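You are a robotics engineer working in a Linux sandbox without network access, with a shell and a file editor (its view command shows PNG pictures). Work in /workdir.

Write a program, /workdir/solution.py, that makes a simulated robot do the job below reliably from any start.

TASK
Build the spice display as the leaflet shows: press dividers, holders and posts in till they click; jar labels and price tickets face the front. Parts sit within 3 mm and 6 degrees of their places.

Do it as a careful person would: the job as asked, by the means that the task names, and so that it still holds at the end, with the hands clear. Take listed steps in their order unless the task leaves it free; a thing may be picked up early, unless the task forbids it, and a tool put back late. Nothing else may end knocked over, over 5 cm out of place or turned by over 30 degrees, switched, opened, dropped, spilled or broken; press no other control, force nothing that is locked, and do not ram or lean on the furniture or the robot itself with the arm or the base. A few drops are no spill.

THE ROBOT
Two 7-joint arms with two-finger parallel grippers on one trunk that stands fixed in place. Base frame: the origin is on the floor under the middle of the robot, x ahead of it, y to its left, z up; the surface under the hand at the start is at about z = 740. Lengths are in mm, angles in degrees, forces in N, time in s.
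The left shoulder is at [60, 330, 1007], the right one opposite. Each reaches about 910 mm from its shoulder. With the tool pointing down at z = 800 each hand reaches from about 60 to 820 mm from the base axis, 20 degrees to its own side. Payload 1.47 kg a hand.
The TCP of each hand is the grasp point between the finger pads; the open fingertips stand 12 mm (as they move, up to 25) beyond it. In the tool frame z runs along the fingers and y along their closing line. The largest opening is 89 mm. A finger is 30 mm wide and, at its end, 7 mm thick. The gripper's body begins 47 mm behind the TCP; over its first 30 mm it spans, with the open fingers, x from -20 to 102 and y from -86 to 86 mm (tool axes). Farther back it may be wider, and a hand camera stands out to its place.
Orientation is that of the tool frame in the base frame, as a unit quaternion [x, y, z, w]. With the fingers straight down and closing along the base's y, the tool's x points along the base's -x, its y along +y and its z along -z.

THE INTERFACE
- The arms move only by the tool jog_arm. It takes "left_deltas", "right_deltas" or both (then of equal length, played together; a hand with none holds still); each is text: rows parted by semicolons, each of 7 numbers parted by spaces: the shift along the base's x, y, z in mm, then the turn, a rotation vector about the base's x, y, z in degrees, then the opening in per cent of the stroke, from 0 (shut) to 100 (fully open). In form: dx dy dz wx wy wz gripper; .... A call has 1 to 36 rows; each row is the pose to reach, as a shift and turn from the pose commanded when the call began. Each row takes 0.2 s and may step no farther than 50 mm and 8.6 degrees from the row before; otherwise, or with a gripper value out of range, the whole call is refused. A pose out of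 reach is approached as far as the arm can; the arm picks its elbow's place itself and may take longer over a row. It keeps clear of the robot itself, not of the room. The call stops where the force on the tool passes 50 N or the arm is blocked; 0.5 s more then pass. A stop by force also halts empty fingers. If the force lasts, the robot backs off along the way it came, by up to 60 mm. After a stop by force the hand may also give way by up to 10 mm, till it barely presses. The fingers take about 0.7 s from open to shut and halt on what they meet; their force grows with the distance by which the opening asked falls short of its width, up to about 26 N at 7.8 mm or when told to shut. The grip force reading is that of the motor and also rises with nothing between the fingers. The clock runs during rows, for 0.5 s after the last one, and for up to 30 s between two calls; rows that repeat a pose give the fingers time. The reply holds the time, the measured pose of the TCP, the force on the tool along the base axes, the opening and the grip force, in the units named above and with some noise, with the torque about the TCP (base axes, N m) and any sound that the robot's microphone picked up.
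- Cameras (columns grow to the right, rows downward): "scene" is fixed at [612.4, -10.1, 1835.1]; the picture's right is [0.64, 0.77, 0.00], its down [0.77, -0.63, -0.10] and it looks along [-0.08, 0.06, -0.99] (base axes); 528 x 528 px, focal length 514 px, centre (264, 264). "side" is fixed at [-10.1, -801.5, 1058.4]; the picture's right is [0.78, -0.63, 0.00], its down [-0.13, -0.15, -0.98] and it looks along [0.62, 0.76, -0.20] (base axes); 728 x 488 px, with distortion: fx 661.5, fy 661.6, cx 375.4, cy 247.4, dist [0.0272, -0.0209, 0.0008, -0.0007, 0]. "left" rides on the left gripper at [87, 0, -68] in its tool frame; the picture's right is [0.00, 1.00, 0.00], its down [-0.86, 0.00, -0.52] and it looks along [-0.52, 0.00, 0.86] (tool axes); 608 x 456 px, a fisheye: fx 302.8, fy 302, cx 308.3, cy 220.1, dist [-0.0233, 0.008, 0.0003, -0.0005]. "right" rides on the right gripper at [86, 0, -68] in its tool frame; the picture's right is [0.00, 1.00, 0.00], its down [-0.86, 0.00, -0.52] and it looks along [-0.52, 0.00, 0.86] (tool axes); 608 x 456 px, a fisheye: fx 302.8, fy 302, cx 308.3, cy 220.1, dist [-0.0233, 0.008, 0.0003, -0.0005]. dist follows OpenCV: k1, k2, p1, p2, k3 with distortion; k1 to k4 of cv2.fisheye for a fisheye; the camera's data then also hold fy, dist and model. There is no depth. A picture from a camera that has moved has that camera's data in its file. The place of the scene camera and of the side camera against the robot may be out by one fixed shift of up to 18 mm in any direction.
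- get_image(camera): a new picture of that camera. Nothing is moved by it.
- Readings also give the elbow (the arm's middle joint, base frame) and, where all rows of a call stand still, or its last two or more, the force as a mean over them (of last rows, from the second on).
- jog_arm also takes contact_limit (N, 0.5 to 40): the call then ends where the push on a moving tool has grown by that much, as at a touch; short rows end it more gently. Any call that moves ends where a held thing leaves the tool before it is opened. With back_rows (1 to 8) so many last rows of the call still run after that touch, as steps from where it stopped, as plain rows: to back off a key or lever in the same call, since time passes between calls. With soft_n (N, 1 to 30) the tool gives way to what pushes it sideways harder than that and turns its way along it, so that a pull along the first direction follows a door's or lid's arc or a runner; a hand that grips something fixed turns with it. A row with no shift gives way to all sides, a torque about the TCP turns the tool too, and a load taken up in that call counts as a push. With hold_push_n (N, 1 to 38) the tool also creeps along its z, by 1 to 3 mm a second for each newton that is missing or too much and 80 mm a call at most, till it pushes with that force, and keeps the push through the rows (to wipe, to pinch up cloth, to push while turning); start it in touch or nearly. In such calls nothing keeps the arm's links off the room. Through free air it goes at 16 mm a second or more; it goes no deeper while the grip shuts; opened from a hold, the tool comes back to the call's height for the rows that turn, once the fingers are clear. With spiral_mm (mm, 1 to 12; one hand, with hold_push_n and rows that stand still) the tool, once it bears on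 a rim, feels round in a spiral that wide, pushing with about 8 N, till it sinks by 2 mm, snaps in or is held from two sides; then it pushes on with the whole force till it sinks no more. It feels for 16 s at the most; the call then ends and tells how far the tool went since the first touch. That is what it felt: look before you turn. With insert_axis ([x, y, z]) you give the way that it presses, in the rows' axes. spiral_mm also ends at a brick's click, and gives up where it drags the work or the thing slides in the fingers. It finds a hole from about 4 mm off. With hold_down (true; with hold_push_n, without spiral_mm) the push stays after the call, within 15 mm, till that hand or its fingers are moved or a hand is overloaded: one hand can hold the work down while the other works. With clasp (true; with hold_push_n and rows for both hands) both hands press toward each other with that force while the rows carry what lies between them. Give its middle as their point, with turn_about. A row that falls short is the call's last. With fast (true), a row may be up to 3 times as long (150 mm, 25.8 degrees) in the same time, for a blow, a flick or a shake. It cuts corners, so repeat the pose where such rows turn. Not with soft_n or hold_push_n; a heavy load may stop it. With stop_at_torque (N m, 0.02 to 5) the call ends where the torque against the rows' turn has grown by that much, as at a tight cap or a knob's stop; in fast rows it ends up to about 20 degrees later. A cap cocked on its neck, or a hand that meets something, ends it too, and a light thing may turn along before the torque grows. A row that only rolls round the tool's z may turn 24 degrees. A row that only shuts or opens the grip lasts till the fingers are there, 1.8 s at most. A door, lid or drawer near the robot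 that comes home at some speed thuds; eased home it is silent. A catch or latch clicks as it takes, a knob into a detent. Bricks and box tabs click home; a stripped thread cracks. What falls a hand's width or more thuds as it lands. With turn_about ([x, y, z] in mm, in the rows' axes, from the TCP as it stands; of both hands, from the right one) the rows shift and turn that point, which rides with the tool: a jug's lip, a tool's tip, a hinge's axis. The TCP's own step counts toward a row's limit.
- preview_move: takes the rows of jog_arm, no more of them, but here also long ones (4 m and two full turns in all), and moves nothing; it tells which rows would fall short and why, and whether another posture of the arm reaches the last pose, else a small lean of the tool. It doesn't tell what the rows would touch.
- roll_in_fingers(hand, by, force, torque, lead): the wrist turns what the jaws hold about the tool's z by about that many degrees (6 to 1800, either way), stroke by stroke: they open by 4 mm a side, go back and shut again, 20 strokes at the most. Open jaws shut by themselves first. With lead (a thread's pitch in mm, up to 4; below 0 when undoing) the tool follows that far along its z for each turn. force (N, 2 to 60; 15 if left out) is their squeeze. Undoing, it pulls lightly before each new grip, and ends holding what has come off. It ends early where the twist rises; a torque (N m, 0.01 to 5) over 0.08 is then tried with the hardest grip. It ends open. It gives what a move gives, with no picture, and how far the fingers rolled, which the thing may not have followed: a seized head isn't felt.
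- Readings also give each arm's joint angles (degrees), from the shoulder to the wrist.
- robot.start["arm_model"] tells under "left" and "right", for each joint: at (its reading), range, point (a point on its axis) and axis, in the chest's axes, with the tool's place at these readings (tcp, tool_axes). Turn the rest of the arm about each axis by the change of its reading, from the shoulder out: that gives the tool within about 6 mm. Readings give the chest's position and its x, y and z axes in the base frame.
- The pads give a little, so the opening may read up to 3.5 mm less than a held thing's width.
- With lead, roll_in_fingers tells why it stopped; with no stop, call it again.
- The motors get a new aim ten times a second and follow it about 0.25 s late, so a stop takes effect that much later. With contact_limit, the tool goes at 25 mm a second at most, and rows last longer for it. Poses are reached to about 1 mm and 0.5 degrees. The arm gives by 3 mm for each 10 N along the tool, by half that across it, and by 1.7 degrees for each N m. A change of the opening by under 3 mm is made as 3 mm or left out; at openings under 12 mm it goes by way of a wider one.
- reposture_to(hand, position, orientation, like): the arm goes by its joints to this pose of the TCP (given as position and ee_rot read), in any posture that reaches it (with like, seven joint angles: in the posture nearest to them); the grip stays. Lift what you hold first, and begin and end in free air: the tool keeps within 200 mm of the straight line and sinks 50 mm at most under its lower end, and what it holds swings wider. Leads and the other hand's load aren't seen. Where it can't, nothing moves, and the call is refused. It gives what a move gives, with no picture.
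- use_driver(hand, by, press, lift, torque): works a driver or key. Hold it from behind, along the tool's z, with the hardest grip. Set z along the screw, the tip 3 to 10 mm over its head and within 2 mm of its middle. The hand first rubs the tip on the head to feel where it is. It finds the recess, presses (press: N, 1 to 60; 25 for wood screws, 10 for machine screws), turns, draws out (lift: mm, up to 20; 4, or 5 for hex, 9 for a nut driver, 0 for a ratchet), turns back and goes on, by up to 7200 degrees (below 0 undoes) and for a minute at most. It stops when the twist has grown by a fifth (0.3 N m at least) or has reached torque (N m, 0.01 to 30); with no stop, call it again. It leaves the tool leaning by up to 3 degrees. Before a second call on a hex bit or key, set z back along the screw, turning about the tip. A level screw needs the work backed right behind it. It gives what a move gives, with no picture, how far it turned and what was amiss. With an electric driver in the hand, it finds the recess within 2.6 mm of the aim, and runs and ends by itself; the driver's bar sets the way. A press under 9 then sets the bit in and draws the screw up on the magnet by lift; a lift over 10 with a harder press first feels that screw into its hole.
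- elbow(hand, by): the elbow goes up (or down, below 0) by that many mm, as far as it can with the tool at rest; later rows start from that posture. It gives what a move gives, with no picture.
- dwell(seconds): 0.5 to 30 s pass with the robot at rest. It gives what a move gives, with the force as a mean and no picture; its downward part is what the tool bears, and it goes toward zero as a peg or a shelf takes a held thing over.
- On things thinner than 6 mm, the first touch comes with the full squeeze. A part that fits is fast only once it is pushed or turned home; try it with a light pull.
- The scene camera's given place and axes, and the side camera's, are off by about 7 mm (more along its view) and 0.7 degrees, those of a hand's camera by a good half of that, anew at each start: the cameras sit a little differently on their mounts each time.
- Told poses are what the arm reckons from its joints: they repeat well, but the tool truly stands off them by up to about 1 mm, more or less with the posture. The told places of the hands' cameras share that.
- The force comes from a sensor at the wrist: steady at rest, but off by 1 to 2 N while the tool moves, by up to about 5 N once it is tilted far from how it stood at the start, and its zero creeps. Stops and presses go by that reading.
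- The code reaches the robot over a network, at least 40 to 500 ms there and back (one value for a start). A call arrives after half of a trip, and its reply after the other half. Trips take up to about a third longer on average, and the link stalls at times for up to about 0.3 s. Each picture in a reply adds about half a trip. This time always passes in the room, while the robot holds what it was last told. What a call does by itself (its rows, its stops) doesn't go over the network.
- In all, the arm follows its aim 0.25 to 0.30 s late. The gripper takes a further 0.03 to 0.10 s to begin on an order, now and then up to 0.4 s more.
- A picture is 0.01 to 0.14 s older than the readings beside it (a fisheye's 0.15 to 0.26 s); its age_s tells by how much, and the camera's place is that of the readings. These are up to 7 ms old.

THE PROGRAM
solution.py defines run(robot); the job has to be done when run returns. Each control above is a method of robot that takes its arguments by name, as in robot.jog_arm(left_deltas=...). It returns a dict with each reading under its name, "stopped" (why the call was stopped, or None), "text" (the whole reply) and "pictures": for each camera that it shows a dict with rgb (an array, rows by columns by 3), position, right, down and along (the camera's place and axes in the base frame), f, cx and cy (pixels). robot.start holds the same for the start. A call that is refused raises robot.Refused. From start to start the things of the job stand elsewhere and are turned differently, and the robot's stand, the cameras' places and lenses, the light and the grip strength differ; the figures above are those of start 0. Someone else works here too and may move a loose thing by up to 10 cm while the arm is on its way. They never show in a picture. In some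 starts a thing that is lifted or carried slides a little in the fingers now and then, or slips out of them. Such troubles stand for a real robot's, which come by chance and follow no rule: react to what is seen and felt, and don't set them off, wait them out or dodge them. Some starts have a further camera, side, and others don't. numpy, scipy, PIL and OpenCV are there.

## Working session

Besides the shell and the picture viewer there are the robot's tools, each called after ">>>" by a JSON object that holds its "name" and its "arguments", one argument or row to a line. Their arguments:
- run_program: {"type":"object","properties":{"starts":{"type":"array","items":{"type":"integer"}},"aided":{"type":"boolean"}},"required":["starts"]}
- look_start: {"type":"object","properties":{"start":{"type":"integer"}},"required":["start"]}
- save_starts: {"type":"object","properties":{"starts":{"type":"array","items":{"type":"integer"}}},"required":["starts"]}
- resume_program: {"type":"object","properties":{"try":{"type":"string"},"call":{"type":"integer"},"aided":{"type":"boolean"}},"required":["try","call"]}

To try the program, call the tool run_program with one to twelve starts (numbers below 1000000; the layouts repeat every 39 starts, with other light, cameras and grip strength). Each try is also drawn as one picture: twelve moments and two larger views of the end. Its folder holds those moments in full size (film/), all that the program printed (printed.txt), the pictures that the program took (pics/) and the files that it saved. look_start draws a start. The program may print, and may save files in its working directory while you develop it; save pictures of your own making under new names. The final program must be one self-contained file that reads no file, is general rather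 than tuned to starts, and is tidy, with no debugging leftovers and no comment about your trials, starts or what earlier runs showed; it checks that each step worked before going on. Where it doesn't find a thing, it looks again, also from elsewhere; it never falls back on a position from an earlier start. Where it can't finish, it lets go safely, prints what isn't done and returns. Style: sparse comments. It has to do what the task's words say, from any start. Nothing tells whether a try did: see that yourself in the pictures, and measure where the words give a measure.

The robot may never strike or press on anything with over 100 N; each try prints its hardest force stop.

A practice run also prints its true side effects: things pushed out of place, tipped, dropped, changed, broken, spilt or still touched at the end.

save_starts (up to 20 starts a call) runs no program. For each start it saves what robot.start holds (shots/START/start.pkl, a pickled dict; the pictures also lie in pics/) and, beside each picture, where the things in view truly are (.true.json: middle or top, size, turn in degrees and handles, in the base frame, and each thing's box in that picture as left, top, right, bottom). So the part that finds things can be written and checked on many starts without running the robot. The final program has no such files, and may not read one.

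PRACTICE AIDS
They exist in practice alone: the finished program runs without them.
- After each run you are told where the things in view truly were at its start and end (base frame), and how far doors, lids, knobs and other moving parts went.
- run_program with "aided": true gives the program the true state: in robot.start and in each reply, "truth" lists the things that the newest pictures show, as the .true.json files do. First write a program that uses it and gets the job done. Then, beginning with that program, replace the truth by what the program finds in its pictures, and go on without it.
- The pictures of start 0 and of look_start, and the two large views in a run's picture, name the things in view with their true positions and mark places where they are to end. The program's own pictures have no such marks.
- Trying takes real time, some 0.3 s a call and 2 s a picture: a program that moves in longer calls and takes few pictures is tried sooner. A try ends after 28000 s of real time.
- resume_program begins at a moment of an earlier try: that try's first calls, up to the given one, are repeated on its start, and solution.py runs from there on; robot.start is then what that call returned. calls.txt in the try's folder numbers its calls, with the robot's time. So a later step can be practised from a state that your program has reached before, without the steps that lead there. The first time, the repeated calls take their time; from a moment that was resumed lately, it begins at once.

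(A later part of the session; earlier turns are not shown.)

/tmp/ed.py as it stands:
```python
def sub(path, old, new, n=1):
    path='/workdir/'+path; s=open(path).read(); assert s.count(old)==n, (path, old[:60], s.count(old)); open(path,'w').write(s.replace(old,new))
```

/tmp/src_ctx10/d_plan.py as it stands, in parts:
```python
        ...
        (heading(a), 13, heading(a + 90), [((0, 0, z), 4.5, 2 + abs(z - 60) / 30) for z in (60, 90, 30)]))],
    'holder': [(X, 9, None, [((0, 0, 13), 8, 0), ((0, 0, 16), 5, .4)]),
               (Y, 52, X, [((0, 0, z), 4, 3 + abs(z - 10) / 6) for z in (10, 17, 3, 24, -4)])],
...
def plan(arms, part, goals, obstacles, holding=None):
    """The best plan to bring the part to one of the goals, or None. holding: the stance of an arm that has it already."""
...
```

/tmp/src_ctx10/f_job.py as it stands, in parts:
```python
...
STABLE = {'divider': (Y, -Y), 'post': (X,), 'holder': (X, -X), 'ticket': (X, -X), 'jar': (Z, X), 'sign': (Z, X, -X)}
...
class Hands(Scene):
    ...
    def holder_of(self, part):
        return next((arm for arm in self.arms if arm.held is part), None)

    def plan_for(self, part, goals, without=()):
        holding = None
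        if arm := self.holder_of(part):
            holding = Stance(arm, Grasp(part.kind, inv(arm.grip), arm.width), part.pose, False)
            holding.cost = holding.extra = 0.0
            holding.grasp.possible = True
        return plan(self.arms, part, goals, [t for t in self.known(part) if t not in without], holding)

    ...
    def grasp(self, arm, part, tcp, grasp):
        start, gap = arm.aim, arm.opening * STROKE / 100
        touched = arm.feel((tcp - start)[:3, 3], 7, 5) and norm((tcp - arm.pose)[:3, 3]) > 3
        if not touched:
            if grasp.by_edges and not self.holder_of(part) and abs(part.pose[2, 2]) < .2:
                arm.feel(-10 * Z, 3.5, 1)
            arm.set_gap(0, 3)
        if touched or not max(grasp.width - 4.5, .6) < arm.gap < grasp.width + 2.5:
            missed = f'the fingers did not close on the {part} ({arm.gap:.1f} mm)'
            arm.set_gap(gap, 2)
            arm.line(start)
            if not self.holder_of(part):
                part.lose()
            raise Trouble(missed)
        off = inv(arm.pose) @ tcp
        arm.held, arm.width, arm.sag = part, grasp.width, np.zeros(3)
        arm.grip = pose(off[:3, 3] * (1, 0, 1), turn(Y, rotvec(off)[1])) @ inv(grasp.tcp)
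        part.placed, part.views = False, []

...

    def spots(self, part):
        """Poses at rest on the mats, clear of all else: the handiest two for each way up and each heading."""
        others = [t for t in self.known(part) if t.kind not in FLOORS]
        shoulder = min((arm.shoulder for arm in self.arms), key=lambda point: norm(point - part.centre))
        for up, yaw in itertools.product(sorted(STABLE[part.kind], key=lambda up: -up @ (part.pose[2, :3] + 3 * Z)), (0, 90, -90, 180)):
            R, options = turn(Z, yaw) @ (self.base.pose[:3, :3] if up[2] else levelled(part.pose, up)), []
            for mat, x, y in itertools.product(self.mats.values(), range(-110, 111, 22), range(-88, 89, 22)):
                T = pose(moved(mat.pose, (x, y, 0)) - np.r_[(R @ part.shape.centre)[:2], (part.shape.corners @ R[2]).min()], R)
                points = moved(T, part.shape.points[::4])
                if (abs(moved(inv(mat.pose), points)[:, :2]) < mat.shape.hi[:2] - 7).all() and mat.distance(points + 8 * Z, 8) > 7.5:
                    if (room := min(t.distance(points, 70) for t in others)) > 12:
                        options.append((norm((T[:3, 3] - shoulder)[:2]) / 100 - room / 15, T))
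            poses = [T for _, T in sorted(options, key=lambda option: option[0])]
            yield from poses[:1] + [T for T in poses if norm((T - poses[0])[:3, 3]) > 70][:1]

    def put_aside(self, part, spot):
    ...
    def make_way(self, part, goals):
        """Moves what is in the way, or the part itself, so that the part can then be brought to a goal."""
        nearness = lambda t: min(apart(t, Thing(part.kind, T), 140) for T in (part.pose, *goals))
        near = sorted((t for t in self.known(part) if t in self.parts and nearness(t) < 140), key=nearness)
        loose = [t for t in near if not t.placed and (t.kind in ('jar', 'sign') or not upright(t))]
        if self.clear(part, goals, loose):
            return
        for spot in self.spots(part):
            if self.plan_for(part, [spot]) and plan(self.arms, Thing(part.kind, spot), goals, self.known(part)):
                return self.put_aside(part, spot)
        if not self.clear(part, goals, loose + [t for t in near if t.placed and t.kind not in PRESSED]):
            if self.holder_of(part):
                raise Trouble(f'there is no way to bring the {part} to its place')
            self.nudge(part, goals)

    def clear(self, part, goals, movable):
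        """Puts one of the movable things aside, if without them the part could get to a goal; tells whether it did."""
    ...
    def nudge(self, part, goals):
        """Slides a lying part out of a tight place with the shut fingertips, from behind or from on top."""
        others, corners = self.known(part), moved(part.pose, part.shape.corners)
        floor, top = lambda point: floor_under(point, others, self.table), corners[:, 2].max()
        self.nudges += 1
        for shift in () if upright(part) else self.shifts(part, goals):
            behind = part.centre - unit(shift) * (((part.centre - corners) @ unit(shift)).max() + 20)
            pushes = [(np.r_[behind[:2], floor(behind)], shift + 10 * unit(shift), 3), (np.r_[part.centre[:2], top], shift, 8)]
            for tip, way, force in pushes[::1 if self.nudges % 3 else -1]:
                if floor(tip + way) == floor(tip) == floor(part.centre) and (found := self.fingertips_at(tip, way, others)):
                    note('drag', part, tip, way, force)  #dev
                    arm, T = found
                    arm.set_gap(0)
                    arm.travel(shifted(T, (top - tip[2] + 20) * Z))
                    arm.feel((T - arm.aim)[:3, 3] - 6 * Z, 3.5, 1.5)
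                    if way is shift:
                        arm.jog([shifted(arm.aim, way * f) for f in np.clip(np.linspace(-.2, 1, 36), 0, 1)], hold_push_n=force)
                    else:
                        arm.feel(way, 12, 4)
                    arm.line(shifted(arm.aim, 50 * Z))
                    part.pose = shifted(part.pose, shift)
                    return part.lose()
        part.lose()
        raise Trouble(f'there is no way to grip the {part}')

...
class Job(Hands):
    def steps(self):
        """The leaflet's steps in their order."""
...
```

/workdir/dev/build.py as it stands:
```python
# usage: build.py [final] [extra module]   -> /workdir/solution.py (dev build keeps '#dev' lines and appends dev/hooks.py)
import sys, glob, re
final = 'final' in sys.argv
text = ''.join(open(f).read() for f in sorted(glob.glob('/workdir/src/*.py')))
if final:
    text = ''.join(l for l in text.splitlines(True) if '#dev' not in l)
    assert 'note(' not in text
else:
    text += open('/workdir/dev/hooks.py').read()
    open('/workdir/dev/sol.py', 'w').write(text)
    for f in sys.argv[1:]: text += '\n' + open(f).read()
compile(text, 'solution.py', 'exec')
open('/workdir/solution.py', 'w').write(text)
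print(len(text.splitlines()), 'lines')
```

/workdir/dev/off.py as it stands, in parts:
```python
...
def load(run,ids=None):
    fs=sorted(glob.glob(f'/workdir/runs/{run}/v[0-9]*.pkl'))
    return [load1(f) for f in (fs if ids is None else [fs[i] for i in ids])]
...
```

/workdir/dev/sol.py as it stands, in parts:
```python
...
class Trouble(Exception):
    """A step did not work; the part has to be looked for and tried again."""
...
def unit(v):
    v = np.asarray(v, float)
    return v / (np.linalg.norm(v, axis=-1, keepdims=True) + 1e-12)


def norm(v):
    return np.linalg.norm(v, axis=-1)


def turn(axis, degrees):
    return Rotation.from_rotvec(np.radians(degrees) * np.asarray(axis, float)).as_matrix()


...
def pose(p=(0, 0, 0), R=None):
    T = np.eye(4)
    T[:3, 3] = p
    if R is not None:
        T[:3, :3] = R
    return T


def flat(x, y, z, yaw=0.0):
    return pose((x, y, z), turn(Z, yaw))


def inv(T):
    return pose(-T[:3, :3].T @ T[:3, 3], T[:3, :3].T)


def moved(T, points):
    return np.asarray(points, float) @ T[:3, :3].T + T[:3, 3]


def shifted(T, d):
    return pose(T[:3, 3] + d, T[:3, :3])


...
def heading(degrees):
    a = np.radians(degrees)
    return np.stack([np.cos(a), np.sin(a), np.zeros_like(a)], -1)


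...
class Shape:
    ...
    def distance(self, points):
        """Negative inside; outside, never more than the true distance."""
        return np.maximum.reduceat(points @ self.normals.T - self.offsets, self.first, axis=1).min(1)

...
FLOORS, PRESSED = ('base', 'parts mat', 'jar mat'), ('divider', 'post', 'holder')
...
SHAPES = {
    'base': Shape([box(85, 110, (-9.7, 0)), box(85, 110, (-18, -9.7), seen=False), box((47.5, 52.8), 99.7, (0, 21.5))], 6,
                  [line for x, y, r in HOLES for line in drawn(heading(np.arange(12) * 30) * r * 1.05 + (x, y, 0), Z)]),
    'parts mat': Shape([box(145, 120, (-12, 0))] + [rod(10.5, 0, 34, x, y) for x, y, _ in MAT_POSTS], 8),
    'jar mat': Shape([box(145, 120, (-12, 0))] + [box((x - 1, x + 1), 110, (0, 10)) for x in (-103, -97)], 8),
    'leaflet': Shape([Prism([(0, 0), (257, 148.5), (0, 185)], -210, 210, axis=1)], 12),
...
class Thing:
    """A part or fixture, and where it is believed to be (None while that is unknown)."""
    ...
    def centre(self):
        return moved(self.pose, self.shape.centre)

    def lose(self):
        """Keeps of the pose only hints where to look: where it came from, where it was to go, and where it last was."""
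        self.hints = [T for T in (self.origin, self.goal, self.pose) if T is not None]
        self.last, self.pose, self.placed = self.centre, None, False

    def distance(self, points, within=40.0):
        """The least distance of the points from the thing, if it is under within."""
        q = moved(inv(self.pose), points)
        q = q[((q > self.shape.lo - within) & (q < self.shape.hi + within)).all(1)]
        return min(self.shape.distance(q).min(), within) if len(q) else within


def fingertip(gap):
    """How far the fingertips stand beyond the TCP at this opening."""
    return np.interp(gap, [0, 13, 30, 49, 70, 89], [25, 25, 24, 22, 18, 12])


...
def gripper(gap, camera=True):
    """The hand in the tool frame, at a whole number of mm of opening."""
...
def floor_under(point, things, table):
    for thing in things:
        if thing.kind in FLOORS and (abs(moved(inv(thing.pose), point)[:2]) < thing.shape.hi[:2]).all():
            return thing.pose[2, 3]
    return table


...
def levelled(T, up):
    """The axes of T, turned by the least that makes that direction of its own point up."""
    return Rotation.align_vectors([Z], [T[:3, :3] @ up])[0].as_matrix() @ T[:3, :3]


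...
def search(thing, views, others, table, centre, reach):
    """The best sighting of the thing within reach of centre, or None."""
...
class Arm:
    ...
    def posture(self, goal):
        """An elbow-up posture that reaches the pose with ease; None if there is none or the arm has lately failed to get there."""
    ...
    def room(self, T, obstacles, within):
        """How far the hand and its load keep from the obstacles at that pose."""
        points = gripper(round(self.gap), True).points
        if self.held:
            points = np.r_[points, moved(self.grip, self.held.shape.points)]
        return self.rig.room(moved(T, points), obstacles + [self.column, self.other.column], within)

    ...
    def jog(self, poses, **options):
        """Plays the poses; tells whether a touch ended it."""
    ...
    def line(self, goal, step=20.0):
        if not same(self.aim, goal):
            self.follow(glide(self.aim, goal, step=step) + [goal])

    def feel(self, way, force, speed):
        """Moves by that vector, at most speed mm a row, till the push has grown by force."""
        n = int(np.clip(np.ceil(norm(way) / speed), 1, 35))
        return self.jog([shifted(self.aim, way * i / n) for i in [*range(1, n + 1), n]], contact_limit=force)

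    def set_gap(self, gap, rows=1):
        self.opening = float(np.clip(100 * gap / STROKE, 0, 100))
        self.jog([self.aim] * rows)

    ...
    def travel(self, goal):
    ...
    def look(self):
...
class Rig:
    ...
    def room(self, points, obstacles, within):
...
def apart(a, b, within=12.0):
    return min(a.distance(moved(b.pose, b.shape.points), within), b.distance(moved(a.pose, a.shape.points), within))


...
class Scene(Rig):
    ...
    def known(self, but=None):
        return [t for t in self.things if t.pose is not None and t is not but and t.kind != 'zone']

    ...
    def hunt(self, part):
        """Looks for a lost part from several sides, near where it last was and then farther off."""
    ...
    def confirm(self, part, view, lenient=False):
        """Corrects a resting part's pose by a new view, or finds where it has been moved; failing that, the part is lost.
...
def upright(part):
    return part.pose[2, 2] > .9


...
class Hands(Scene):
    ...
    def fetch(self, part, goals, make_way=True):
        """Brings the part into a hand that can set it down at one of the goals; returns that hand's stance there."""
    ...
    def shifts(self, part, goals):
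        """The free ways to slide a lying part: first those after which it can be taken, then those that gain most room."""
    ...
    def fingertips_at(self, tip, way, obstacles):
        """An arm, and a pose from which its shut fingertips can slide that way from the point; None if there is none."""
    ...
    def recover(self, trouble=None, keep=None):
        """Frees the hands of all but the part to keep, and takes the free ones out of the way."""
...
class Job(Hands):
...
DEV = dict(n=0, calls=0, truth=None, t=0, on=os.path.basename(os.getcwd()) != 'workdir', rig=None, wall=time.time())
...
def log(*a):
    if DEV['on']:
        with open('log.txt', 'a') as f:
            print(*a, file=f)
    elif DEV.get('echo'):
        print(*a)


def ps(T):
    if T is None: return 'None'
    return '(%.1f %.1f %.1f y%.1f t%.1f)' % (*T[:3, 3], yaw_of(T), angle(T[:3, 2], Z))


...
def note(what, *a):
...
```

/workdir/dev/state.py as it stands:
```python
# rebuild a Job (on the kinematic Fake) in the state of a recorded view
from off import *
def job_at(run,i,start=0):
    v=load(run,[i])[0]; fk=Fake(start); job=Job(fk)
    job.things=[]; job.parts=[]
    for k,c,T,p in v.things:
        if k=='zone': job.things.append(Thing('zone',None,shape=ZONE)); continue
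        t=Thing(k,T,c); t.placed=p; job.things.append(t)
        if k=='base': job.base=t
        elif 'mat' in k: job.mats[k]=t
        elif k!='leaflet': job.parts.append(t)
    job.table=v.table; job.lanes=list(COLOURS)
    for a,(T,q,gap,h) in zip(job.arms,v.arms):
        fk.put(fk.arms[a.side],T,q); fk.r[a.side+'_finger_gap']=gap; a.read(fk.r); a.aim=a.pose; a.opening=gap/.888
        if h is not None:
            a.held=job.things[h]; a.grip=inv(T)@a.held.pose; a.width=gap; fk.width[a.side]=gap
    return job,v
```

```bash
cd /workdir; cat > dev/x_pinch2.py <<'E'

import re as _re
_START = int(_re.search(r'start(\d+)', os.getcwd()).group(1)) if 'start' in os.getcwd() else 0
_R = np.random.default_rng(_START + 5)
_read = Arm.read


def _read2(self, reply):
    _read(self, reply)
    self.torque = np.array(reply[f'{self.side}_ft_torque'], float)


Arm.read = _read2


def _build(self, steps):
    part = [t for t in self.parts if t.kind == 'ticket'][0]
    DEV['until'] = 1e9
    try:
        options = [np.r_[moved(self.base.pose, (x, y, 0))[:2], self.table] for x in (-140, -150) for y in (0, 40, 80)]
        others = [t for t in self.known(part) if t.kind not in FLOORS]
        spot = max(options, key=lambda p: min(t.distance(np.array([p + 5 * Z]), 100) for t in others))
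        stance = self.fetch(part, [flat(*(spot + 25 * Z), y) for y in (0, 180)])
        arm = stance.arm
        arm.travel(stance.where @ inv(arm.grip))
        arm.line(pose(spot + 8 * Z, stance.where[:3, :3] @ turn(Y, 12)) @ inv(arm.grip))
        arm.held = None
        arm.set_gap(40, 3)
        arm.line(shifted(arm.aim, 60 * Z))
        part.origin = None
        part.lose(); part.hints = []
        self.hunt(part)
        for trial in range(30):
            if part.pose is None: self.hunt(part)
            if abs(part.pose[2, 0]) < .97:
                log('NOTFLAT', ps(part.pose)); break
            width, more = 44, 8
            depth, roll = _R.choice([0, 4, 9]), _R.choice([0, 0, .6, -.6, 1.2, -1.2])
            c = part.centre
            floor = self.table
            y = unit(part.pose[:3, 1] * (1, 1, 0))
            y *= np.sign(y[1])
            R = np.c_[np.cross(y, -Z), y, -Z]
            R = turn(R[:, 0], roll) @ R
            T = pose(np.r_[c[:2], floor] - fingertip(width + more) * R[:, 2], R)
            arm = self.arms[trial >= 15]
            if arm.posture(T) is None or self.room(moved(shifted(T, 5 * Z), gripper(width + more).points), self.known(part), 3) < 1:
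                log('NOWAY'); continue
            arm.set_gap(width + more)
            arm.travel(shifted(T, 35 * Z))
            if not self.confirm(part, arm.look(), True): continue
            T = shifted(T, (part.centre - c) * (1, 1, 0)); c = part.centre
            if norm((T - arm.aim)[:2, 3]) > 8: continue
            arm.line(shifted(T, 5 * Z))
            arm.jog([arm.aim] * 2)
            t0, f0 = arm.torque, arm.force
            arm.feel(-13 * Z, 3.5, 1)
            z0 = arm.pose[2, 3] - T[2, 3]
            if depth: arm.jog([shifted(arm.aim, -depth * Z)] * 3)
            t1, f1, r1 = arm.torque - t0, arm.force - f0, np.degrees(arm.pose[2, 1])
            arm.set_gap(0, 3)
            g1, f2 = arm.gap, arm.force[2]
            log('PINCH', arm.side, 'depth', depth, 'roll', roll, 'told %.2f' % r1, 'z0 %.1f' % z0, 'F', f1.round(1), 'Tx %.3f' % (t1 @ R[:, 0]), 'g %.1f f2 %.1f' % (g1, f2), ps(part.pose))
            arm.set_gap(56, 2)
            arm.aim = arm.pose
            arm.line(shifted(arm.aim, 40 * Z))
            if not self.confirm(part, arm.look()): self.hunt(part)
            log('AFTER', (part.centre - c).round(1))
    except Trouble as trouble:
        log('TROUBLE', trouble)
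        for a in self.arms: a.held = None; a.set_gap(80, 2)
        self.recover(trouble)


Job.build = _build
E
python3 dev/build.py dev/x_pinch2.py
```

```text
2425 lines
```

>>> {"name": "run_program", "arguments": {
  "starts": [1,17,9,13],
  "aided": true
}}

```text
start 1: the program ran to its end; ended at 802 s after 418 calls; force stops 0; side effects: none; picture: runs/021_start1/film.png
truly, at the start (base frame, mm): header sign middle [664.0, -240.0, 779.0], turned -90.0 degrees; red price ticket middle [498.0, 280.0, 770.0], turned -90.0 degrees; chilli flake jar middle [698.0, 360.0, 794.0], turned -76.0 degrees; chilli flake jar middle [598.0, 440.0, 794.0], turned -112.0 degrees; yellow price ticket middle [498.0, 440.0, 770.0], turned -90.0 degrees; five spice jar middle [698.0, 280.0, 794.0], turned -82.0 degrees; five spice jar middle [598.0, 360.0, 794.0], turned -65.0 degrees; green price ticket middle [498.0, 360.0, 770.0], turned -90.0 degrees; green pepper jar middle [698.0, 440.0, 794.0], turned -100.0 degrees; green pepper jar middle [598.0, 280.0, 794.0], turned -107.0 degrees; lane divider middle [518.0, -162.0, 768.0], turned -90.0 degrees; lane divider middle [518.0, -214.0, 768.0], turned -90.0 degrees; lane divider middle [518.0, -266.0, 768.0], turned -90.0 degrees; lane divider middle [518.0, -318.0, 768.0], turned -90.0 degrees; ticket holder middle [613.0, -158.0, 758.0], turned -90.0 degrees; ticket holder middle [689.0, -385.0, 746.0], turned -18.0 degrees
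truly, at the end (base frame, mm): header sign middle [664.0, -240.0, 779.0], turned -90.0 degrees; red price ticket middle [437.0, -5.0, 741.0], turned -96.0 degrees; chilli flake jar middle [698.0, 360.0, 794.0], turned -76.0 degrees; chilli flake jar middle [598.0, 440.0, 794.0], turned -112.0 degrees; yellow price ticket middle [498.0, 440.0, 770.0], turned -90.0 degrees; five spice jar middle [698.0, 280.0, 794.0], turned -82.0 degrees; five spice jar middle [598.0, 360.0, 794.0], turned -65.0 degrees; green price ticket middle [498.0, 360.0, 770.0], turned -90.0 degrees; green pepper jar middle [698.0, 440.0, 794.0], turned -100.0 degrees; green pepper jar middle [598.0, 280.0, 794.0], turned -107.0 degrees; lane divider middle [518.0, -162.0, 768.0], turned -90.0 degrees; lane divider middle [518.0, -214.0, 768.0], turned -90.0 degrees; lane divider middle [518.0, -266.0, 768.0], turned -90.0 degrees; lane divider middle [518.0, -318.0, 768.0], turned -90.0 degrees; ticket holder middle [613.0, -158.0, 758.0], turned -90.0 degrees; ticket holder middle [689.0, -385.0, 746.0], turned -18.0 degrees
The display is built.

start 17: the program ran to its end; ended at 749 s after 403 calls; force stops 0; side effects: none; picture: runs/021_start17/film.png
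truly, at the start (base frame, mm): header sign middle [614.0, -290.0, 779.0], turned -90.0 degrees; red price ticket middle [454.0, 228.0, 770.0], turned -87.0 degrees; chilli flake jar middle [649.0, 320.0, 794.0], turned -73.0 degrees; chilli flake jar middle [544.0, 394.0, 794.0], turned -109.0 degrees; yellow price ticket middle [445.0, 388.0, 770.0], turned -87.0 degrees; five spice jar middle [653.0, 240.0, 794.0], turned -79.0 degrees; five spice jar middle [549.0, 314.0, 794.0], turned -62.0 degrees; green price ticket middle [449.0, 308.0, 770.0], turned -87.0 degrees; green pepper jar middle [644.0, 400.0, 794.0], turned -97.0 degrees; green pepper jar middle [553.0, 234.0, 794.0], turned -104.0 degrees; lane divider middle [468.0, -212.0, 768.0], turned -90.0 degrees; lane divider middle [468.0, -264.0, 768.0], turned -90.0 degrees; lane divider middle [468.0, -316.0, 768.0], turned -90.0 degrees; lane divider middle [468.0, -368.0, 768.0], turned -90.0 degrees; ticket holder middle [563.0, -208.0, 758.0], turned -90.0 degrees; ticket holder middle [563.0, -290.0, 758.0], turned -90.0 degrees
truly, at the end (base frame, mm): header sign middle [614.0, -290.0, 779.0], turned -90.0 degrees; red price ticket middle [445.0, 33.0, 741.0], turned -93.0 degrees; chilli flake jar middle [649.0, 320.0, 794.0], turned -73.0 degrees; chilli flake jar middle [544.0, 394.0, 794.0], turned -109.0 degrees; yellow price ticket middle [445.0, 388.0, 770.0], turned -87.0 degrees; five spice jar middle [653.0, 240.0, 794.0], turned -79.0 degrees; five spice jar middle [549.0, 314.0, 794.0], turned -62.0 degrees; green price ticket middle [449.0, 308.0, 770.0], turned -87.0 degrees; green pepper jar middle [644.0, 400.0, 794.0], turned -97.0 degrees; green pepper jar middle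 [553.0, 234.0, 794.0], turned -104.0 degrees; lane divider middle [468.0, -212.0, 768.0], turned -90.0 degrees; lane divider middle [468.0, -264.0, 768.0], turned -90.0 degrees; lane divider middle [468.0, -316.0, 768.0], turned -90.0 degrees; lane divider middle [468.0, -368.0, 768.0], turned -90.0 degrees; ticket holder middle [563.0, -208.0, 758.0], turned -90.0 degrees; ticket holder middle [563.0, -290.0, 758.0], turned -90.0 degrees
The display is built.

start 9: the program ran to its end; ended at 248 s after 103 calls; force stops 0; side effects: none; picture: runs/021_start9/film.png
truly, at the start (base frame, mm): header sign middle [664.0, -140.0, 779.0], turned -90.0 degrees; red price ticket middle [498.0, 380.0, 770.0], turned -90.0 degrees; chilli flake jar middle [698.0, 460.0, 794.0], turned -76.0 degrees; chilli flake jar middle [598.0, 540.0, 794.0], turned -112.0 degrees; yellow price ticket middle [498.0, 540.0, 770.0], turned -90.0 degrees; five spice jar middle [717.0, 383.0, 794.0], turned 91.0 degrees; five spice jar middle [598.0, 460.0, 794.0], turned -65.0 degrees; green price ticket middle [498.0, 460.0, 770.0], turned -90.0 degrees; green pepper jar middle [698.0, 540.0, 794.0], turned -100.0 degrees; green pepper jar middle [598.0, 380.0, 794.0], turned -107.0 degrees; lane divider middle [518.0, -62.0, 768.0], turned -90.0 degrees; lane divider middle [518.0, -114.0, 768.0], turned -90.0 degrees; lane divider middle [518.0, -166.0, 768.0], turned -90.0 degrees; lane divider middle [518.0, -218.0, 768.0], turned -90.0 degrees; ticket holder middle [613.0, -58.0, 758.0], turned -90.0 degrees; ticket holder middle [613.0, -140.0, 758.0], turned -90.0 degrees
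truly, at the end (base frame, mm): header sign middle [664.0, -140.0, 779.0], turned -90.0 degrees; red price ticket middle [493.0, 119.0, 741.0], turned -90.0 degrees; chilli flake jar middle [698.0, 460.0, 794.0], turned -76.0 degrees; chilli flake jar middle [598.0, 540.0, 794.0], turned -112.0 degrees; yellow price ticket middle [498.0, 540.0, 770.0], turned -90.0 degrees; five spice jar middle [717.0, 383.0, 794.0], turned 91.0 degrees; five spice jar middle [598.0, 460.0, 794.0], turned -65.0 degrees; green price ticket middle [498.0, 460.0, 770.0], turned -90.0 degrees; green pepper jar middle [698.0, 540.0, 794.0], turned -100.0 degrees; green pepper jar middle [598.0, 380.0, 794.0], turned -107.0 degrees; lane divider middle [518.0, -62.0, 768.0], turned -90.0 degrees; lane divider middle [518.0, -114.0, 768.0], turned -90.0 degrees; lane divider middle [518.0, -166.0, 768.0], turned -90.0 degrees; lane divider middle [518.0, -218.0, 768.0], turned -90.0 degrees; ticket holder middle [613.0, -58.0, 758.0], turned -90.0 degrees; ticket holder middle [613.0, -140.0, 758.0], turned -90.0 degrees
The display is built.

start 13: the program ran to its end; ended at 311 s after 109 calls; force stops 0; side effects: none; picture: runs/021_start13/film.png
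truly, at the start (base frame, mm): header sign middle [664.0, -240.0, 779.0], turned -90.0 degrees; red price ticket middle [498.0, 280.0, 770.0], turned -90.0 degrees; chilli flake jar middle [698.0, 360.0, 794.0], turned -76.0 degrees; chilli flake jar middle [598.0, 440.0, 794.0], turned -112.0 degrees; yellow price ticket middle [498.0, 440.0, 770.0], turned -90.0 degrees; five spice jar middle [698.0, 280.0, 794.0], turned -82.0 degrees; five spice jar middle [598.0, 360.0, 794.0], turned -65.0 degrees; green price ticket middle [498.0, 360.0, 770.0], turned -90.0 degrees; green pepper jar middle [698.0, 440.0, 794.0], turned -100.0 degrees; green pepper jar middle [598.0, 280.0, 794.0], turned -107.0 degrees; lane divider middle [518.0, -162.0, 768.0], turned -90.0 degrees; lane divider middle [518.0, -214.0, 768.0], turned -90.0 degrees; lane divider middle [518.0, -266.0, 768.0], turned -90.0 degrees; lane divider middle [518.0, -318.0, 768.0], turned -90.0 degrees; ticket holder middle [613.0, -158.0, 758.0], turned -90.0 degrees; ticket holder middle [613.0, -240.0, 758.0], turned -90.0 degrees
truly, at the end (base frame, mm): header sign middle [664.0, -240.0, 779.0], turned -90.0 degrees; red price ticket middle [495.0, 37.0, 741.0], turned -90.0 degrees; chilli flake jar middle [698.0, 360.0, 794.0], turned -76.0 degrees; chilli flake jar middle [598.0, 440.0, 794.0], turned -112.0 degrees; yellow price ticket middle [498.0, 440.0, 770.0], turned -90.0 degrees; five spice jar middle [698.0, 280.0, 794.0], turned -82.0 degrees; five spice jar middle [598.0, 360.0, 794.0], turned -65.0 degrees; green price ticket middle [498.0, 360.0, 770.0], turned -90.0 degrees; green pepper jar middle [698.0, 440.0, 794.0], turned -100.0 degrees; green pepper jar middle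 [598.0, 280.0, 794.0], turned -107.0 degrees; lane divider middle [518.0, -162.0, 768.0], turned -90.0 degrees; lane divider middle [518.0, -214.0, 768.0], turned -90.0 degrees; lane divider middle [518.0, -266.0, 768.0], turned -90.0 degrees; lane divider middle [518.0, -318.0, 768.0], turned -90.0 degrees; ticket holder middle [613.0, -158.0, 758.0], turned -90.0 degrees; ticket holder middle [613.0, -240.0, 758.0], turned -90.0 degrees
The display is built.
```

```bash
cd /workdir/runs; for s in 1 17 9 13; do echo == $s; grep -h "^PINCH\|^AFTER\|^NOTFLAT\|^TROUBLE\|^NOWAY" 021_start$s/log.txt | awk '/^PINCH/{sub(/\(.*/,""); printf "%s", substr($0,7); next}{print}' | uniq | sort -k3,3n -k5,5n | cut -c1-130; done
```

```text
== 1
left depth 0 roll -0.6 told 0.57 z0 1.7 F [-0.1  0.4  0.3] Tx 0.030 g 43.6 f2 2.8 AFTER [ 0.  -0.2  0.2]
right depth 0 roll -0.6 told 0.47 z0 1.4 F [0.3 0.6 0.4] Tx 0.072 g 43.6 f2 2.1 AFTER [-0.1  0.1  0.1]
right depth 0 roll 0.0 told -0.00 z0 0.9 F [-0.1  0.   0.2] Tx 0.040 g 44.0 f2 2.4 AFTER [-0.2  0.   0.2]
right depth 0 roll 0.0 told 0.00 z0 1.1 F [-0.3 -0.2  0.6] Tx -0.011 g 44.0 f2 3.6 AFTER [-0.2  0.1  0.1]
right depth 0 roll 0.0 told 0.01 z0 0.9 F [-0.3 -0.5  0.9] Tx -0.021 g 44.0 f2 2.2 AFTER [-0.1 -0.   0.1]
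right depth 0 roll 0.0 told 0.10 z0 1.2 F [-0.1 -0.3  0.6] Tx 0.028 g 44.0 f2 2.3 AFTER [-0.3  0.   0.1]
left depth 4 roll -1.2 told 0.80 z0 2.2 F [-0.7 -0.5  5.6] Tx 0.180 g 43.6 f2 7.6 AFTER [-0.4 -5.4 -0.7]
right depth 4 roll -1.2 told 0.81 z0 1.4 F [-2.2 -1.4  7.3] Tx 0.268 g 43.6 f2 11.3 AFTER [-0.3 -0.   0. ]
right depth 4 roll -1.2 told 0.92 z0 1.6 F [-1.6 -1.6  7.4] Tx 0.248 g 44.0 f2 11.4 AFTER [-0.1  0.2  0.1]
right depth 4 roll -0.6 told 0.34 z0 1.3 F [-2.5 -2.   8.4] Tx 0.276 g 44.0 f2 10.2 AFTER [ 0.2 -0.1 -0. ]
left depth 4 roll 0.0 told -0.11 z0 1.6 F [-0.7 -0.7  7. ] Tx 0.100 g 44.0 f2 10.7 AFTER [ 0.3 -0.2 -0. ]
left depth 4 roll 0.0 told 0.12 z0 1.6 F [-2.5  2.7  7.9] Tx -0.019 g 44.0 f2 9.0 AFTER [ 0.1  0.  -0. ]
left depth 4 roll 0.6 told -0.12 z0 1.8 F [-2.2  1.4  7.6] Tx -0.250 g 44.0 f2 10.7 AFTER [0.1 0.1 0.1]
left depth 4 roll 0.6 told -0.23 z0 1.9 F [-1.3  1.   7.3] Tx -0.210 g 44.0 f2 9.5 AFTER [-0.   0.2  0.2]
right depth 4 roll 0.6 told -0.46 z0 1.1 F [-1.6 -1.   7.3] Tx -0.084 g 44.0 f2 7.6 AFTER [0.3 3.3 0. ]
left depth 4 roll 1.2 told -0.80 z0 2.1 F [-1.7  1.7  7.1] Tx -0.219 g 43.6 f2 11.1 AFTER [-0.  -0.1  0.1]
left depth 4 roll 1.2 told -1.03 z0 2.2 F [-1.2  0.9  7.2] Tx -0.259 g 43.2 f2 9.7 AFTER [0.  0.2 0. ]
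left depth 9 roll -1.2 told 0.69 z0 2.1 F [-3.3 -0.7 12.5] Tx 0.042 g 44.0 f2 16.5 AFTER [-0.2 -3.3  0. ]
left depth 9 roll -1.2 told 0.69 z0 2.4 F [-1.7 -1.1 12.3] Tx 0.011 g 44.0 f2 16.9 AFTER [ 0.1 -0.1  0. ]
left depth 9 roll 0.0 told 0.00 z0 1.5 F [-3.2  1.5 14.5] Tx -0.046 g 44.0 f2 18.0 AFTER [-0.  -2.6  0. ]
left depth 9 roll 0.0 told 0.23 z0 1.8 F [-4.5  0.8 15.5] Tx -0.108 g 44.0 f2 18.4 AFTER [ 1.1 -2.5  0. ]
right depth 9 roll 0.0 told -0.11 z0 0.9 F [-3.7 -2.  17.9] Tx 0.220 g 44.0 f2 19.1 AFTER [0.1 0.1 0. ]
right depth 9 roll 0.0 told 0.00 z0 1.3 F [-6.4 -2.2 19. ] Tx 0.202 g 44.0 f2 19.4 AFTER [ 0.3 -0.   0. ]
left depth 9 roll 0.6 told 0.00 z0 1.9 F [-5.6  6.  18.7] Tx -0.330 g 44.0 f2 20.0 AFTER [-0.2  0.1  0.1]
right depth 9 roll 0.6 told -0.34 z0 1.2 F [-5.1 -0.6 18. ] Tx 0.135 g 44.4 f2 18.7 AFTER [0.2 2.5 0. ]
right depth 9 roll 0.6 told -0.34 z0 1.3 F [-3.8  0.  15.2] Tx 0.114 g 44.0 f2 17.3 AFTER [ 2.   4.4 -0.6]
left depth 9 roll 1.2 told -0.34 z0 2.3 F [-6.1  4.3 17.1] Tx -0.609 g 44.4 f2 20.9 AFTER [-0. -0. -0.]
right depth 9 roll 1.2 told -0.57 z0 1.7 F [-3.5  1.9 13.5] Tx -0.136 g 44.0 f2 18.7 AFTER [ 1.9  4.9 -1. ]
right depth 9 roll 1.2 told -0.91 z0 1.5 F [-2.1  1.6 12.2] Tx -0.213 g 44.0 f2 18.5 AFTER [ 2.   4.8 -0.7]
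== 17
left depth 0 roll -1.2 told 1.03 z0 1.9 F [0.1 0.2 1.3] Tx -0.009 g 43.7 f2 4.2 AFTER [ 0. -0.  0.]
left depth 0 roll -1.2 told 1.15 z0 1.9 F [-0.2  0.3  1.4] Tx 0.029 g 44.0 f2 3.5 AFTER [-0.2 -0.2  0.1]
left depth 0 roll -1.2 told 1.37 z0 2.1 F [0.1 0.2 0.9] Tx 0.001 g 0.0 f2 7.3 AFTER [0.2 0.1 0. ]
left depth 0 roll -0.6 told 0.23 z0 1.5 F [-0.1  0.3  0.3] Tx 0.040 g 43.7 f2 2.4 AFTER [-0. -0.  0.]
left depth 0 roll -0.6 told 0.46 z0 1.5 F [0.1 0.6 1. ] Tx 0.040 g 44.0 f2 2.8 AFTER [0. 0. 0.]
left depth 0 roll -0.6 told 0.57 z0 1.6 F [0.1 0.  0. ] Tx 0.000 g 43.7 f2 3.2 AFTER [-0.  -0.1  0. ]
right depth 0 roll -0.6 told 0.34 z0 1.5 F [ 0.  -0.3  0.2] Tx -0.040 g 43.7 f2 3.1 AFTER [ 0.   0.1 -0. ]
right depth 0 roll -0.6 told 0.34 z0 1.5 F [-0.2 -0.1  0.5] Tx 0.058 g 44.0 f2 3.0 AFTER [0.  0.1 0.1]
right depth 0 roll -0.6 told 0.58 z0 1.3 F [0.1 0.2 0.2] Tx 0.041 g 43.7 f2 5.2 AFTER [-0.1 -0.1  0.1]
left depth 0 roll 0.0 told -0.01 z0 1.2 F [-0.4  0.4  0.8] Tx 0.008 g 44.0 f2 2.9 AFTER [-0.1 -0.3 -0. ]
left depth 0 roll 0.0 told 0.11 z0 1.0 F [-0.1  0.   0.4] Tx -0.001 g 44.0 f2 3.4 AFTER [-0.1 -0.4  0. ]
left depth 0 roll 0.6 told -0.34 z0 1.5 F [ 0.  -0.2  0.4] Tx -0.080 g 44.0 f2 4.5 AFTER [-0.3 -0.1  0.1]
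right depth 0 roll 0.6 told -0.46 z0 1.5 F [ 0.  -0.6  1.3] Tx -0.007 g 43.7 f2 4.1 AFTER [0.3 0.1 0. ]
right depth 4 roll -1.2 told 0.81 z0 1.8 F [-1.8 -0.7  7.1] Tx 0.259 g 43.1 f2 11.7 AFTER [ 0.6 -0.1  0. ]
left depth 4 roll 0.0 told -0.00 z0 1.3 F [-3.2  2.5  8.6] Tx -0.112 g 44.0 f2 10.1 AFTER [ 0.   0.1 -0. ]
left depth 4 roll 0.0 told -0.23 z0 1.1 F [-1.8  0.5  7.6] Tx 0.091 g 44.0 f2 10.7 AFTER [-0.2  0.1  0.2]
right depth 4 roll 0.0 told -0.12 z0 1.2 F [-2.6 -1.6  7.8] Tx 0.061 g 44.0 f2 9.4 AFTER [0.  0.4 0. ]
right depth 4 roll 0.0 told 0.12 z0 1.0 F [-0.7  0.4  7.6] Tx -0.035 g 44.0 f2 8.8 AFTER [-0.   0.1  0. ]
right depth 4 roll 0.0 told 0.12 z0 1.2 F [-0.4  0.   6.7] Tx -0.024 g 44.0 f2 10.0 AFTER [ 0.   0.2 -0. ]
left depth 4 roll 0.6 told -0.35 z0 1.7 F [-2.7  1.2  7.4] Tx -0.311 g 44.0 f2 10.9 AFTER [ 0.2  1.4 -0. ]
right depth 4 roll 0.6 told -0.46 z0 1.5 F [-1.9 -0.5  6.7] Tx -0.069 g 44.0 f2 7.3 AFTER [-0.   2.8 -0. ]
right depth 4 roll 0.6 told -0.46 z0 1.6 F [-1.7 -0.6  6.6] Tx -0.049 g 44.0 f2 7.9 AFTER [ 0.1 -0.  -0. ]
right depth 4 roll 1.2 told -0.57 z0 1.9 F [-1.7  0.4  5.5] Tx -0.209 g 43.7 f2 7.6 AFTER [-0.   0.  -0.1]
right depth 4 roll 1.2 told -0.68 z0 1.8 F [-1.1  0.5  5.5] Tx -0.173 g 43.7 f2 8.1 AFTER [-0.   0.2 -0. ]
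right depth 9 roll -1.2 told 0.46 z0 1.6 F [-5.  -3.6 15.6] Tx 0.568 g 44.0 f2 20.4 AFTER [-0.  -0.1  0.1]
left depth 9 roll 0.0 told -0.11 z0 1.1 F [-5.4  2.8 18.5] Tx -0.129 g 44.0 f2 19.6 AFTER [-0.2  0.1  0.1]
left depth 9 roll 0.0 told -0.23 z0 1.5 F [-3.2  1.8 17.7] Tx -0.111 g 44.0 f2 20.3 AFTER [-0.  -0.1  0. ]
left depth 9 roll 0.6 told -0.11 z0 1.5 F [-4.3  4.3 18.7] Tx -0.539 g 44.0 f2 21.0 AFTER [0.1 0.1 0.2]
right depth 9 roll 0.6 told -0.45 z0 1.6 F [-2.9 -0.7 15.8] Tx 0.121 g 44.0 f2 17.7 AFTER [ 0.2  4.2 -0.4]
right depth 9 roll 1.2 told -0.45 z0 1.7 F [-2.   1.8 13. ] Tx -0.234 g 44.0 f2 16.6 AFTER [ 1.3  4.3 -0.4]
== 9
left depth 0 roll 1.2 told -1.15 z0 2.4 F [ 0.  -0.1  0.3] Tx -0.020 g 0.0 f2 5.7 AFTER [ -0.1 -12.8   0.1]
TROUBLE stopped in row 3 (left hand): the held thing left the tool; the commanded pose is now the measured one
left depth 4 roll 0.6 told -0.23 z0 1.8 F [-2.4  0.4  7.3] Tx -0.170 g 43.9 f2 9.7 AFTER [-0.1  0.1  0.1]
== 13
TROUBLE stopped in row 3 (left hand): the held thing left the tool; the commanded pose is now the measured one
left depth 9 roll 0.6 told -0.23 z0 2.1 F [-5.7  5.5 18.8] Tx -0.580 g 43.9 f2 20.1 AFTER [0.6 0.2 0.2]
```

```bash
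cd /workdir; python3 - <<'E'
import sys; sys.path.insert(0,'/tmp')
from ed import sub
sub('src/f_job.py','''            if grasp.by_edges and not self.holder_of(part) and abs(part.pose[2, 2]) < .2:
                arm.feel(-10 * Z, 3.5, 1)
''','''            # Both fingers have to bear on the ground, or one of them rides over a thin part.
            if grasp.by_edges and not self.holder_of(part) and abs(part.pose[2, 2]) < .6 and arm.feel(-10 * Z, 3.5, 1):
                arm.jog([shifted(arm.aim, -4 * Z)] * 3)
''')
sub('src/f_job.py','''    def spots(self, part):
        """Poses at rest on the mats, clear of all else: the handiest two for each way up and each heading."""''','''    def spots(self, part, ups=()):
        """Poses on the mats, clear of all else: the handiest two for each heading and each way up, by default the stable ones."""''')
sub('src/f_job.py','''sorted(STABLE[part.kind], key=lambda up: -up @ (part.pose[2, :3] + 3 * Z)), (0, 90, -90, 180)):
            R, options = turn(Z, yaw) @ (self.base.pose[:3, :3] if up[2] else levelled(part.pose, up)), []''','''ups, (0, 90, -90, 180)):
            R, options = turn(Z, yaw) @ (self.base.pose[:3, :3] if up is Z else levelled(part.pose, up)), []''')
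sub('src/f_job.py','''        for up, yaw in itertools.product(ups''','''        ups = ups or sorted(STABLE[part.kind], key=lambda up: -up @ (part.pose[2, :3] + 3 * Z))
        for up, yaw in itertools.product(ups''')
sub('src/f_job.py','''        if not self.clear(part, goals, loose + [t for t in near if t.placed and t.kind not in PRESSED]):
            if self.holder_of(part):
                raise Trouble(f'there is no way to bring the {part} to its place')
            self.nudge(part, goals)
''','''        if self.clear(part, goals, loose + [t for t in near if t.placed and t.kind not in PRESSED]):
            return
        if self.holder_of(part):
            raise Trouble(f'there is no way to bring the {part} to its place')
        # Failing all that, the part is moved into the open just as it lies or leans.
        for spot in self.spots(part, [part.pose[2, :3]]):
            if self.plan_for(part, [spot]):
                return self.put_aside(part, spot)
        self.nudge(part, goals)
''')
sub('src/d_plan.py','''    'holder': [(X, 9, None, [((0, 0, 13), 8, 0), ((0, 0, 16), 5, .4)]),''','''    'holder': [(X, 9, None, [((0, 0, 13), 8, 0), ((0, 0, 16), 5, .4)] + [((0, y, 13), 3, 8) for y in (-18, 18)]),''')
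E
python3 dev/build.py; cat > dev/n2.py <<'E'
from state import *
import t_job
run,i,start,name=sys.argv[1],int(sys.argv[2]),int(sys.argv[3]),sys.argv[4]
job,v=job_at(run,i,start)
T=eval(sys.argv[5]) if len(sys.argv)>5 else None
kind=name.split()[-1] if name.split()[-1] in SHAPES else name.split()[0]
st=next(s for s in job.steps() if s.name==name)
part=next(p for p in job.parts if p.pose is None and p.kind==st.kind)
import s3
V=load(run,range(i-3,i+1)); part.hints,part.last=pickle.load(open(f'../runs/{run}/h{i:03d}.pkl','rb'))
f=search(part,V,job.known(part),job.table,np.r_[part.last[:2],770],220); part.pose=f.pose; print(ps(f.pose),f.worth,f.pose.round(2))
pickle.dump(f.pose,open('/tmp/p.pkl','wb'))
goals=[job.base.pose@st.place]
print('plan',job.plan_for(part,goals))
for spot in list(job.spots(part))+list(job.spots(part,[part.pose[2,:3]])):
    w=job.plan_for(part,[spot]); g=plan(job.arms,Thing(part.kind,spot),goals,job.known(part))
    print(ps(spot),w and round(w.cost,1),g and round(g.cost,1))
E
cd dev; python3 n2.py 020_start9 62 9 "holder 1"
```

```text
2356 lines
(574.6 87.2 784.6 y-106.9 t89.7) 0.9954047623178931 [[  0.04   0.02  -1.   574.58]
 [ -0.94  -0.34  -0.05  87.2 ]
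 [ -0.34   0.94   0.01 784.57]
 [  0.     0.     0.     1.  ]]
plan None
(494.5 -72.9 758.3 y-177.0 t90.0) None 6.2
(494.1 -160.9 758.3 y-177.0 t90.0) None 6.2
(488.0 -45.0 758.3 y-87.0 t90.0) None 6.2
(487.7 -133.0 758.3 y-87.0 t90.0) None 6.2
(488.7 -57.4 758.3 y93.0 t90.0) None 6.2
(488.3 -145.4 758.3 y93.0 t90.0) None 6.2
(482.1 -73.5 758.3 y3.0 t90.0) None 6.2
(481.7 -161.5 758.3 y3.0 t90.0) None 6.2
(494.5 -72.9 758.3 y2.4 t90.0) None 6.2
(494.1 -160.9 758.3 y2.4 t90.0) None 6.2
(488.1 -45.0 758.3 y92.4 t90.0) None 6.2
(487.8 -133.0 758.3 y92.4 t90.0) None 6.2
(488.6 -57.4 758.3 y-87.6 t90.0) None 6.2
(488.3 -145.4 758.3 y-87.6 t90.0) None 6.2
(482.1 -73.4 758.3 y-177.6 t90.0) None 6.2
(481.7 -161.4 758.3 y-177.6 t90.0) None 6.2
(494.5 -50.9 778.8 y-106.9 t89.7) None None
(494.2 -138.9 778.8 y-106.9 t89.7) None None
(488.0 -45.0 778.8 y-16.9 t89.7) None None
(487.7 -133.0 778.8 y-16.9 t89.7) None None
(488.6 -57.4 778.8 y163.1 t89.7) None None
(488.3 -145.4 778.8 y163.1 t89.7) None None
(482.1 -51.5 778.8 y73.1 t89.7) None None
(481.8 -139.5 778.8 y73.1 t89.7) None None
```

```bash
cd /workdir/dev; cat > n3.py <<'E'
from state import *
run,i,start,name=sys.argv[1],int(sys.argv[2]),int(sys.argv[3]),sys.argv[4]
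job,v=job_at(run,i,start)
st=next(s for s in job.steps() if s.name==name)
part=next(p for p in job.parts if p.pose is None and p.kind==st.kind)
part.pose=pickle.load(open('/tmp/p.pkl','rb'))
goals=[job.base.pose@st.place]; others=job.known(part); corners = moved(part.pose, part.shape.corners)
print(upright(part), corners[:,2].max(), ps(job.base.pose), [(str(t),round(apart(part,t),1)) for t in others if apart(part,t)<10])
floor= lambda point: floor_under(point, others, job.table)
for shift in job.shifts(part,goals):
    behind = part.centre - unit(shift) * (((part.centre - corners) @ unit(shift)).max() + 20)
    print(shift.round(), [(floor(tip+way),floor(tip), bool(job.fingertips_at(tip,way,others))) for tip,way in ((np.r_[behind[:2], floor(behind)], shift + 10 * unit(shift)), (np.r_[part.centre[:2], corners[:,2].max()], shift), (np.r_[behind[:2], corners[:,2].max()-8], shift))])
E
python3 n3.py 020_start9 62 9 "holder 1"
```

```text
False 810.8851421567659 (619.1 160.3 758.6 y-0.2 t0.0) [('divider', np.float64(0.6)), ('base', np.float64(-0.2))]
[-90.   0.   0.] [(np.float64(740.589796729627), np.float64(758.589796729627), False), (np.float64(740.589796729627), np.float64(758.589796729627), True), (np.float64(740.589796729627), np.float64(758.589796729627), True)]
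[-60.   0.   0.] [(np.float64(740.589796729627), np.float64(758.589796729627), False), (np.float64(740.589796729627), np.float64(758.589796729627), True), (np.float64(758.589796729627), np.float64(758.589796729627), True)]
[-63.  64.   0.] [(np.float64(740.589796729627), np.float64(758.589796729627), False), (np.float64(740.589796729627), np.float64(758.589796729627), True), (np.float64(740.589796729627), np.float64(758.589796729627), True)]
```

```bash
cd /workdir; python3 - <<'E'
import sys; sys.path.insert(0,'/tmp')
from ed import sub
sub('src/f_job.py','''            pushes = [(np.r_[behind[:2], floor(behind)], shift + 10 * unit(shift), 3), (np.r_[part.centre[:2], top], shift, 8)]
            for tip, way, force in pushes[::1 if self.nudges % 3 else -1]:
                if floor(tip + way) == floor(tip) == floor(part.centre) and (found := self.fingertips_at(tip, way, others)):
                    note('drag', part, tip, way, force)  #dev
                    arm, T = found
                    arm.set_gap(0)
                    arm.travel(shifted(T, (top - tip[2] + 20) * Z))
                    arm.feel((T - arm.aim)[:3, 3] - 6 * Z, 3.5, 1.5)
                    if way is shift:
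                        arm.jog([shifted(arm.aim, way * f) for f in np.clip(np.linspace(-.2, 1, 36), 0, 1)], hold_push_n=force)
''','''            pushes = [(np.r_[behind[:2], z], shift + 10 * unit(shift)) for z in (ground, top - 6)[:1 + (top > ground + 25)]]
            pushes += [(np.r_[part.centre[:2], top], shift)] * (floor(part.centre + shift) == ground and top < ground + 25)
            for tip, way in pushes[::1 if self.nudges % 3 else -1]:
                if found := self.fingertips_at(tip, way, others):
                    note('drag', part, tip, way)  #dev
                    arm, T = found
                    arm.set_gap(0)
                    arm.travel(shifted(T, (top - tip[2] + 20) * Z))
                    arm.feel((T - arm.aim)[:3, 3] - 6 * (floor(tip) == ground) * Z, 3.5, 1.5)
                    if way is shift:
                        arm.jog([shifted(arm.aim, way * f) for f in np.clip(np.linspace(-.2, 1, 36), 0, 1)], hold_push_n=8)
''')
sub('src/f_job.py','''        floor, top = lambda point: floor_under(point, others, self.table), corners[:, 2].max()
''','''        floor = functools.partial(floor_under, things=others, table=self.table)
        ground, top = floor(part.centre), corners[:, 2].max()
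''')
sub('src/f_job.py','''"""Slides a lying part out of a tight place with the shut fingertips, from behind or from on top."""''','''"""Slides or tips a fallen part out of a tight place with the shut fingertips, from behind or from on top."""''')
E
sed -n '/    def nudge/,/no way to grip/p' src/f_job.py; cat /tmp/ed.py
```

```text
    def nudge(self, part, goals):
        """Slides or tips a fallen part out of a tight place with the shut fingertips, from behind or from on top."""
        others, corners = self.known(part), moved(part.pose, part.shape.corners)
        floor = functools.partial(floor_under, things=others, table=self.table)
        ground, top = floor(part.centre), corners[:, 2].max()
        self.nudges += 1
        for shift in () if upright(part) else self.shifts(part, goals):
            behind = part.centre - unit(shift) * (((part.centre - corners) @ unit(shift)).max() + 20)
            pushes = [(np.r_[behind[:2], z], shift + 10 * unit(shift)) for z in (ground, top - 6)[:1 + (top > ground + 25)]]
            pushes += [(np.r_[part.centre[:2], top], shift)] * (floor(part.centre + shift) == ground and top < ground + 25)
            for tip, way in pushes[::1 if self.nudges % 3 else -1]:
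                if found := self.fingertips_at(tip, way, others):
                    note('drag', part, tip, way)  #dev
                    arm, T = found
                    arm.set_gap(0)
                    arm.travel(shifted(T, (top - tip[2] + 20) * Z))
                    arm.feel((T - arm.aim)[:3, 3] - 6 * (floor(tip) == ground) * Z, 3.5, 1.5)
                    if way is shift:
                        arm.jog([shifted(arm.aim, way * f) for f in np.clip(np.linspace(-.2, 1, 36), 0, 1)], hold_push_n=8)
                    else:
                        arm.feel(way, 12, 4)
                    arm.line(shifted(arm.aim, 50 * Z))
                    part.pose = shifted(part.pose, shift)
                    return part.lose()
        part.lose()
        raise Trouble(f'there is no way to grip the {part}')
def sub(path, old, new, n=1):
    path='/workdir/'+path; s=open(path).read(); assert s.count(old)==n, (path, old[:60], s.count(old)); open(path,'w').write(s.replace(old,new))
```

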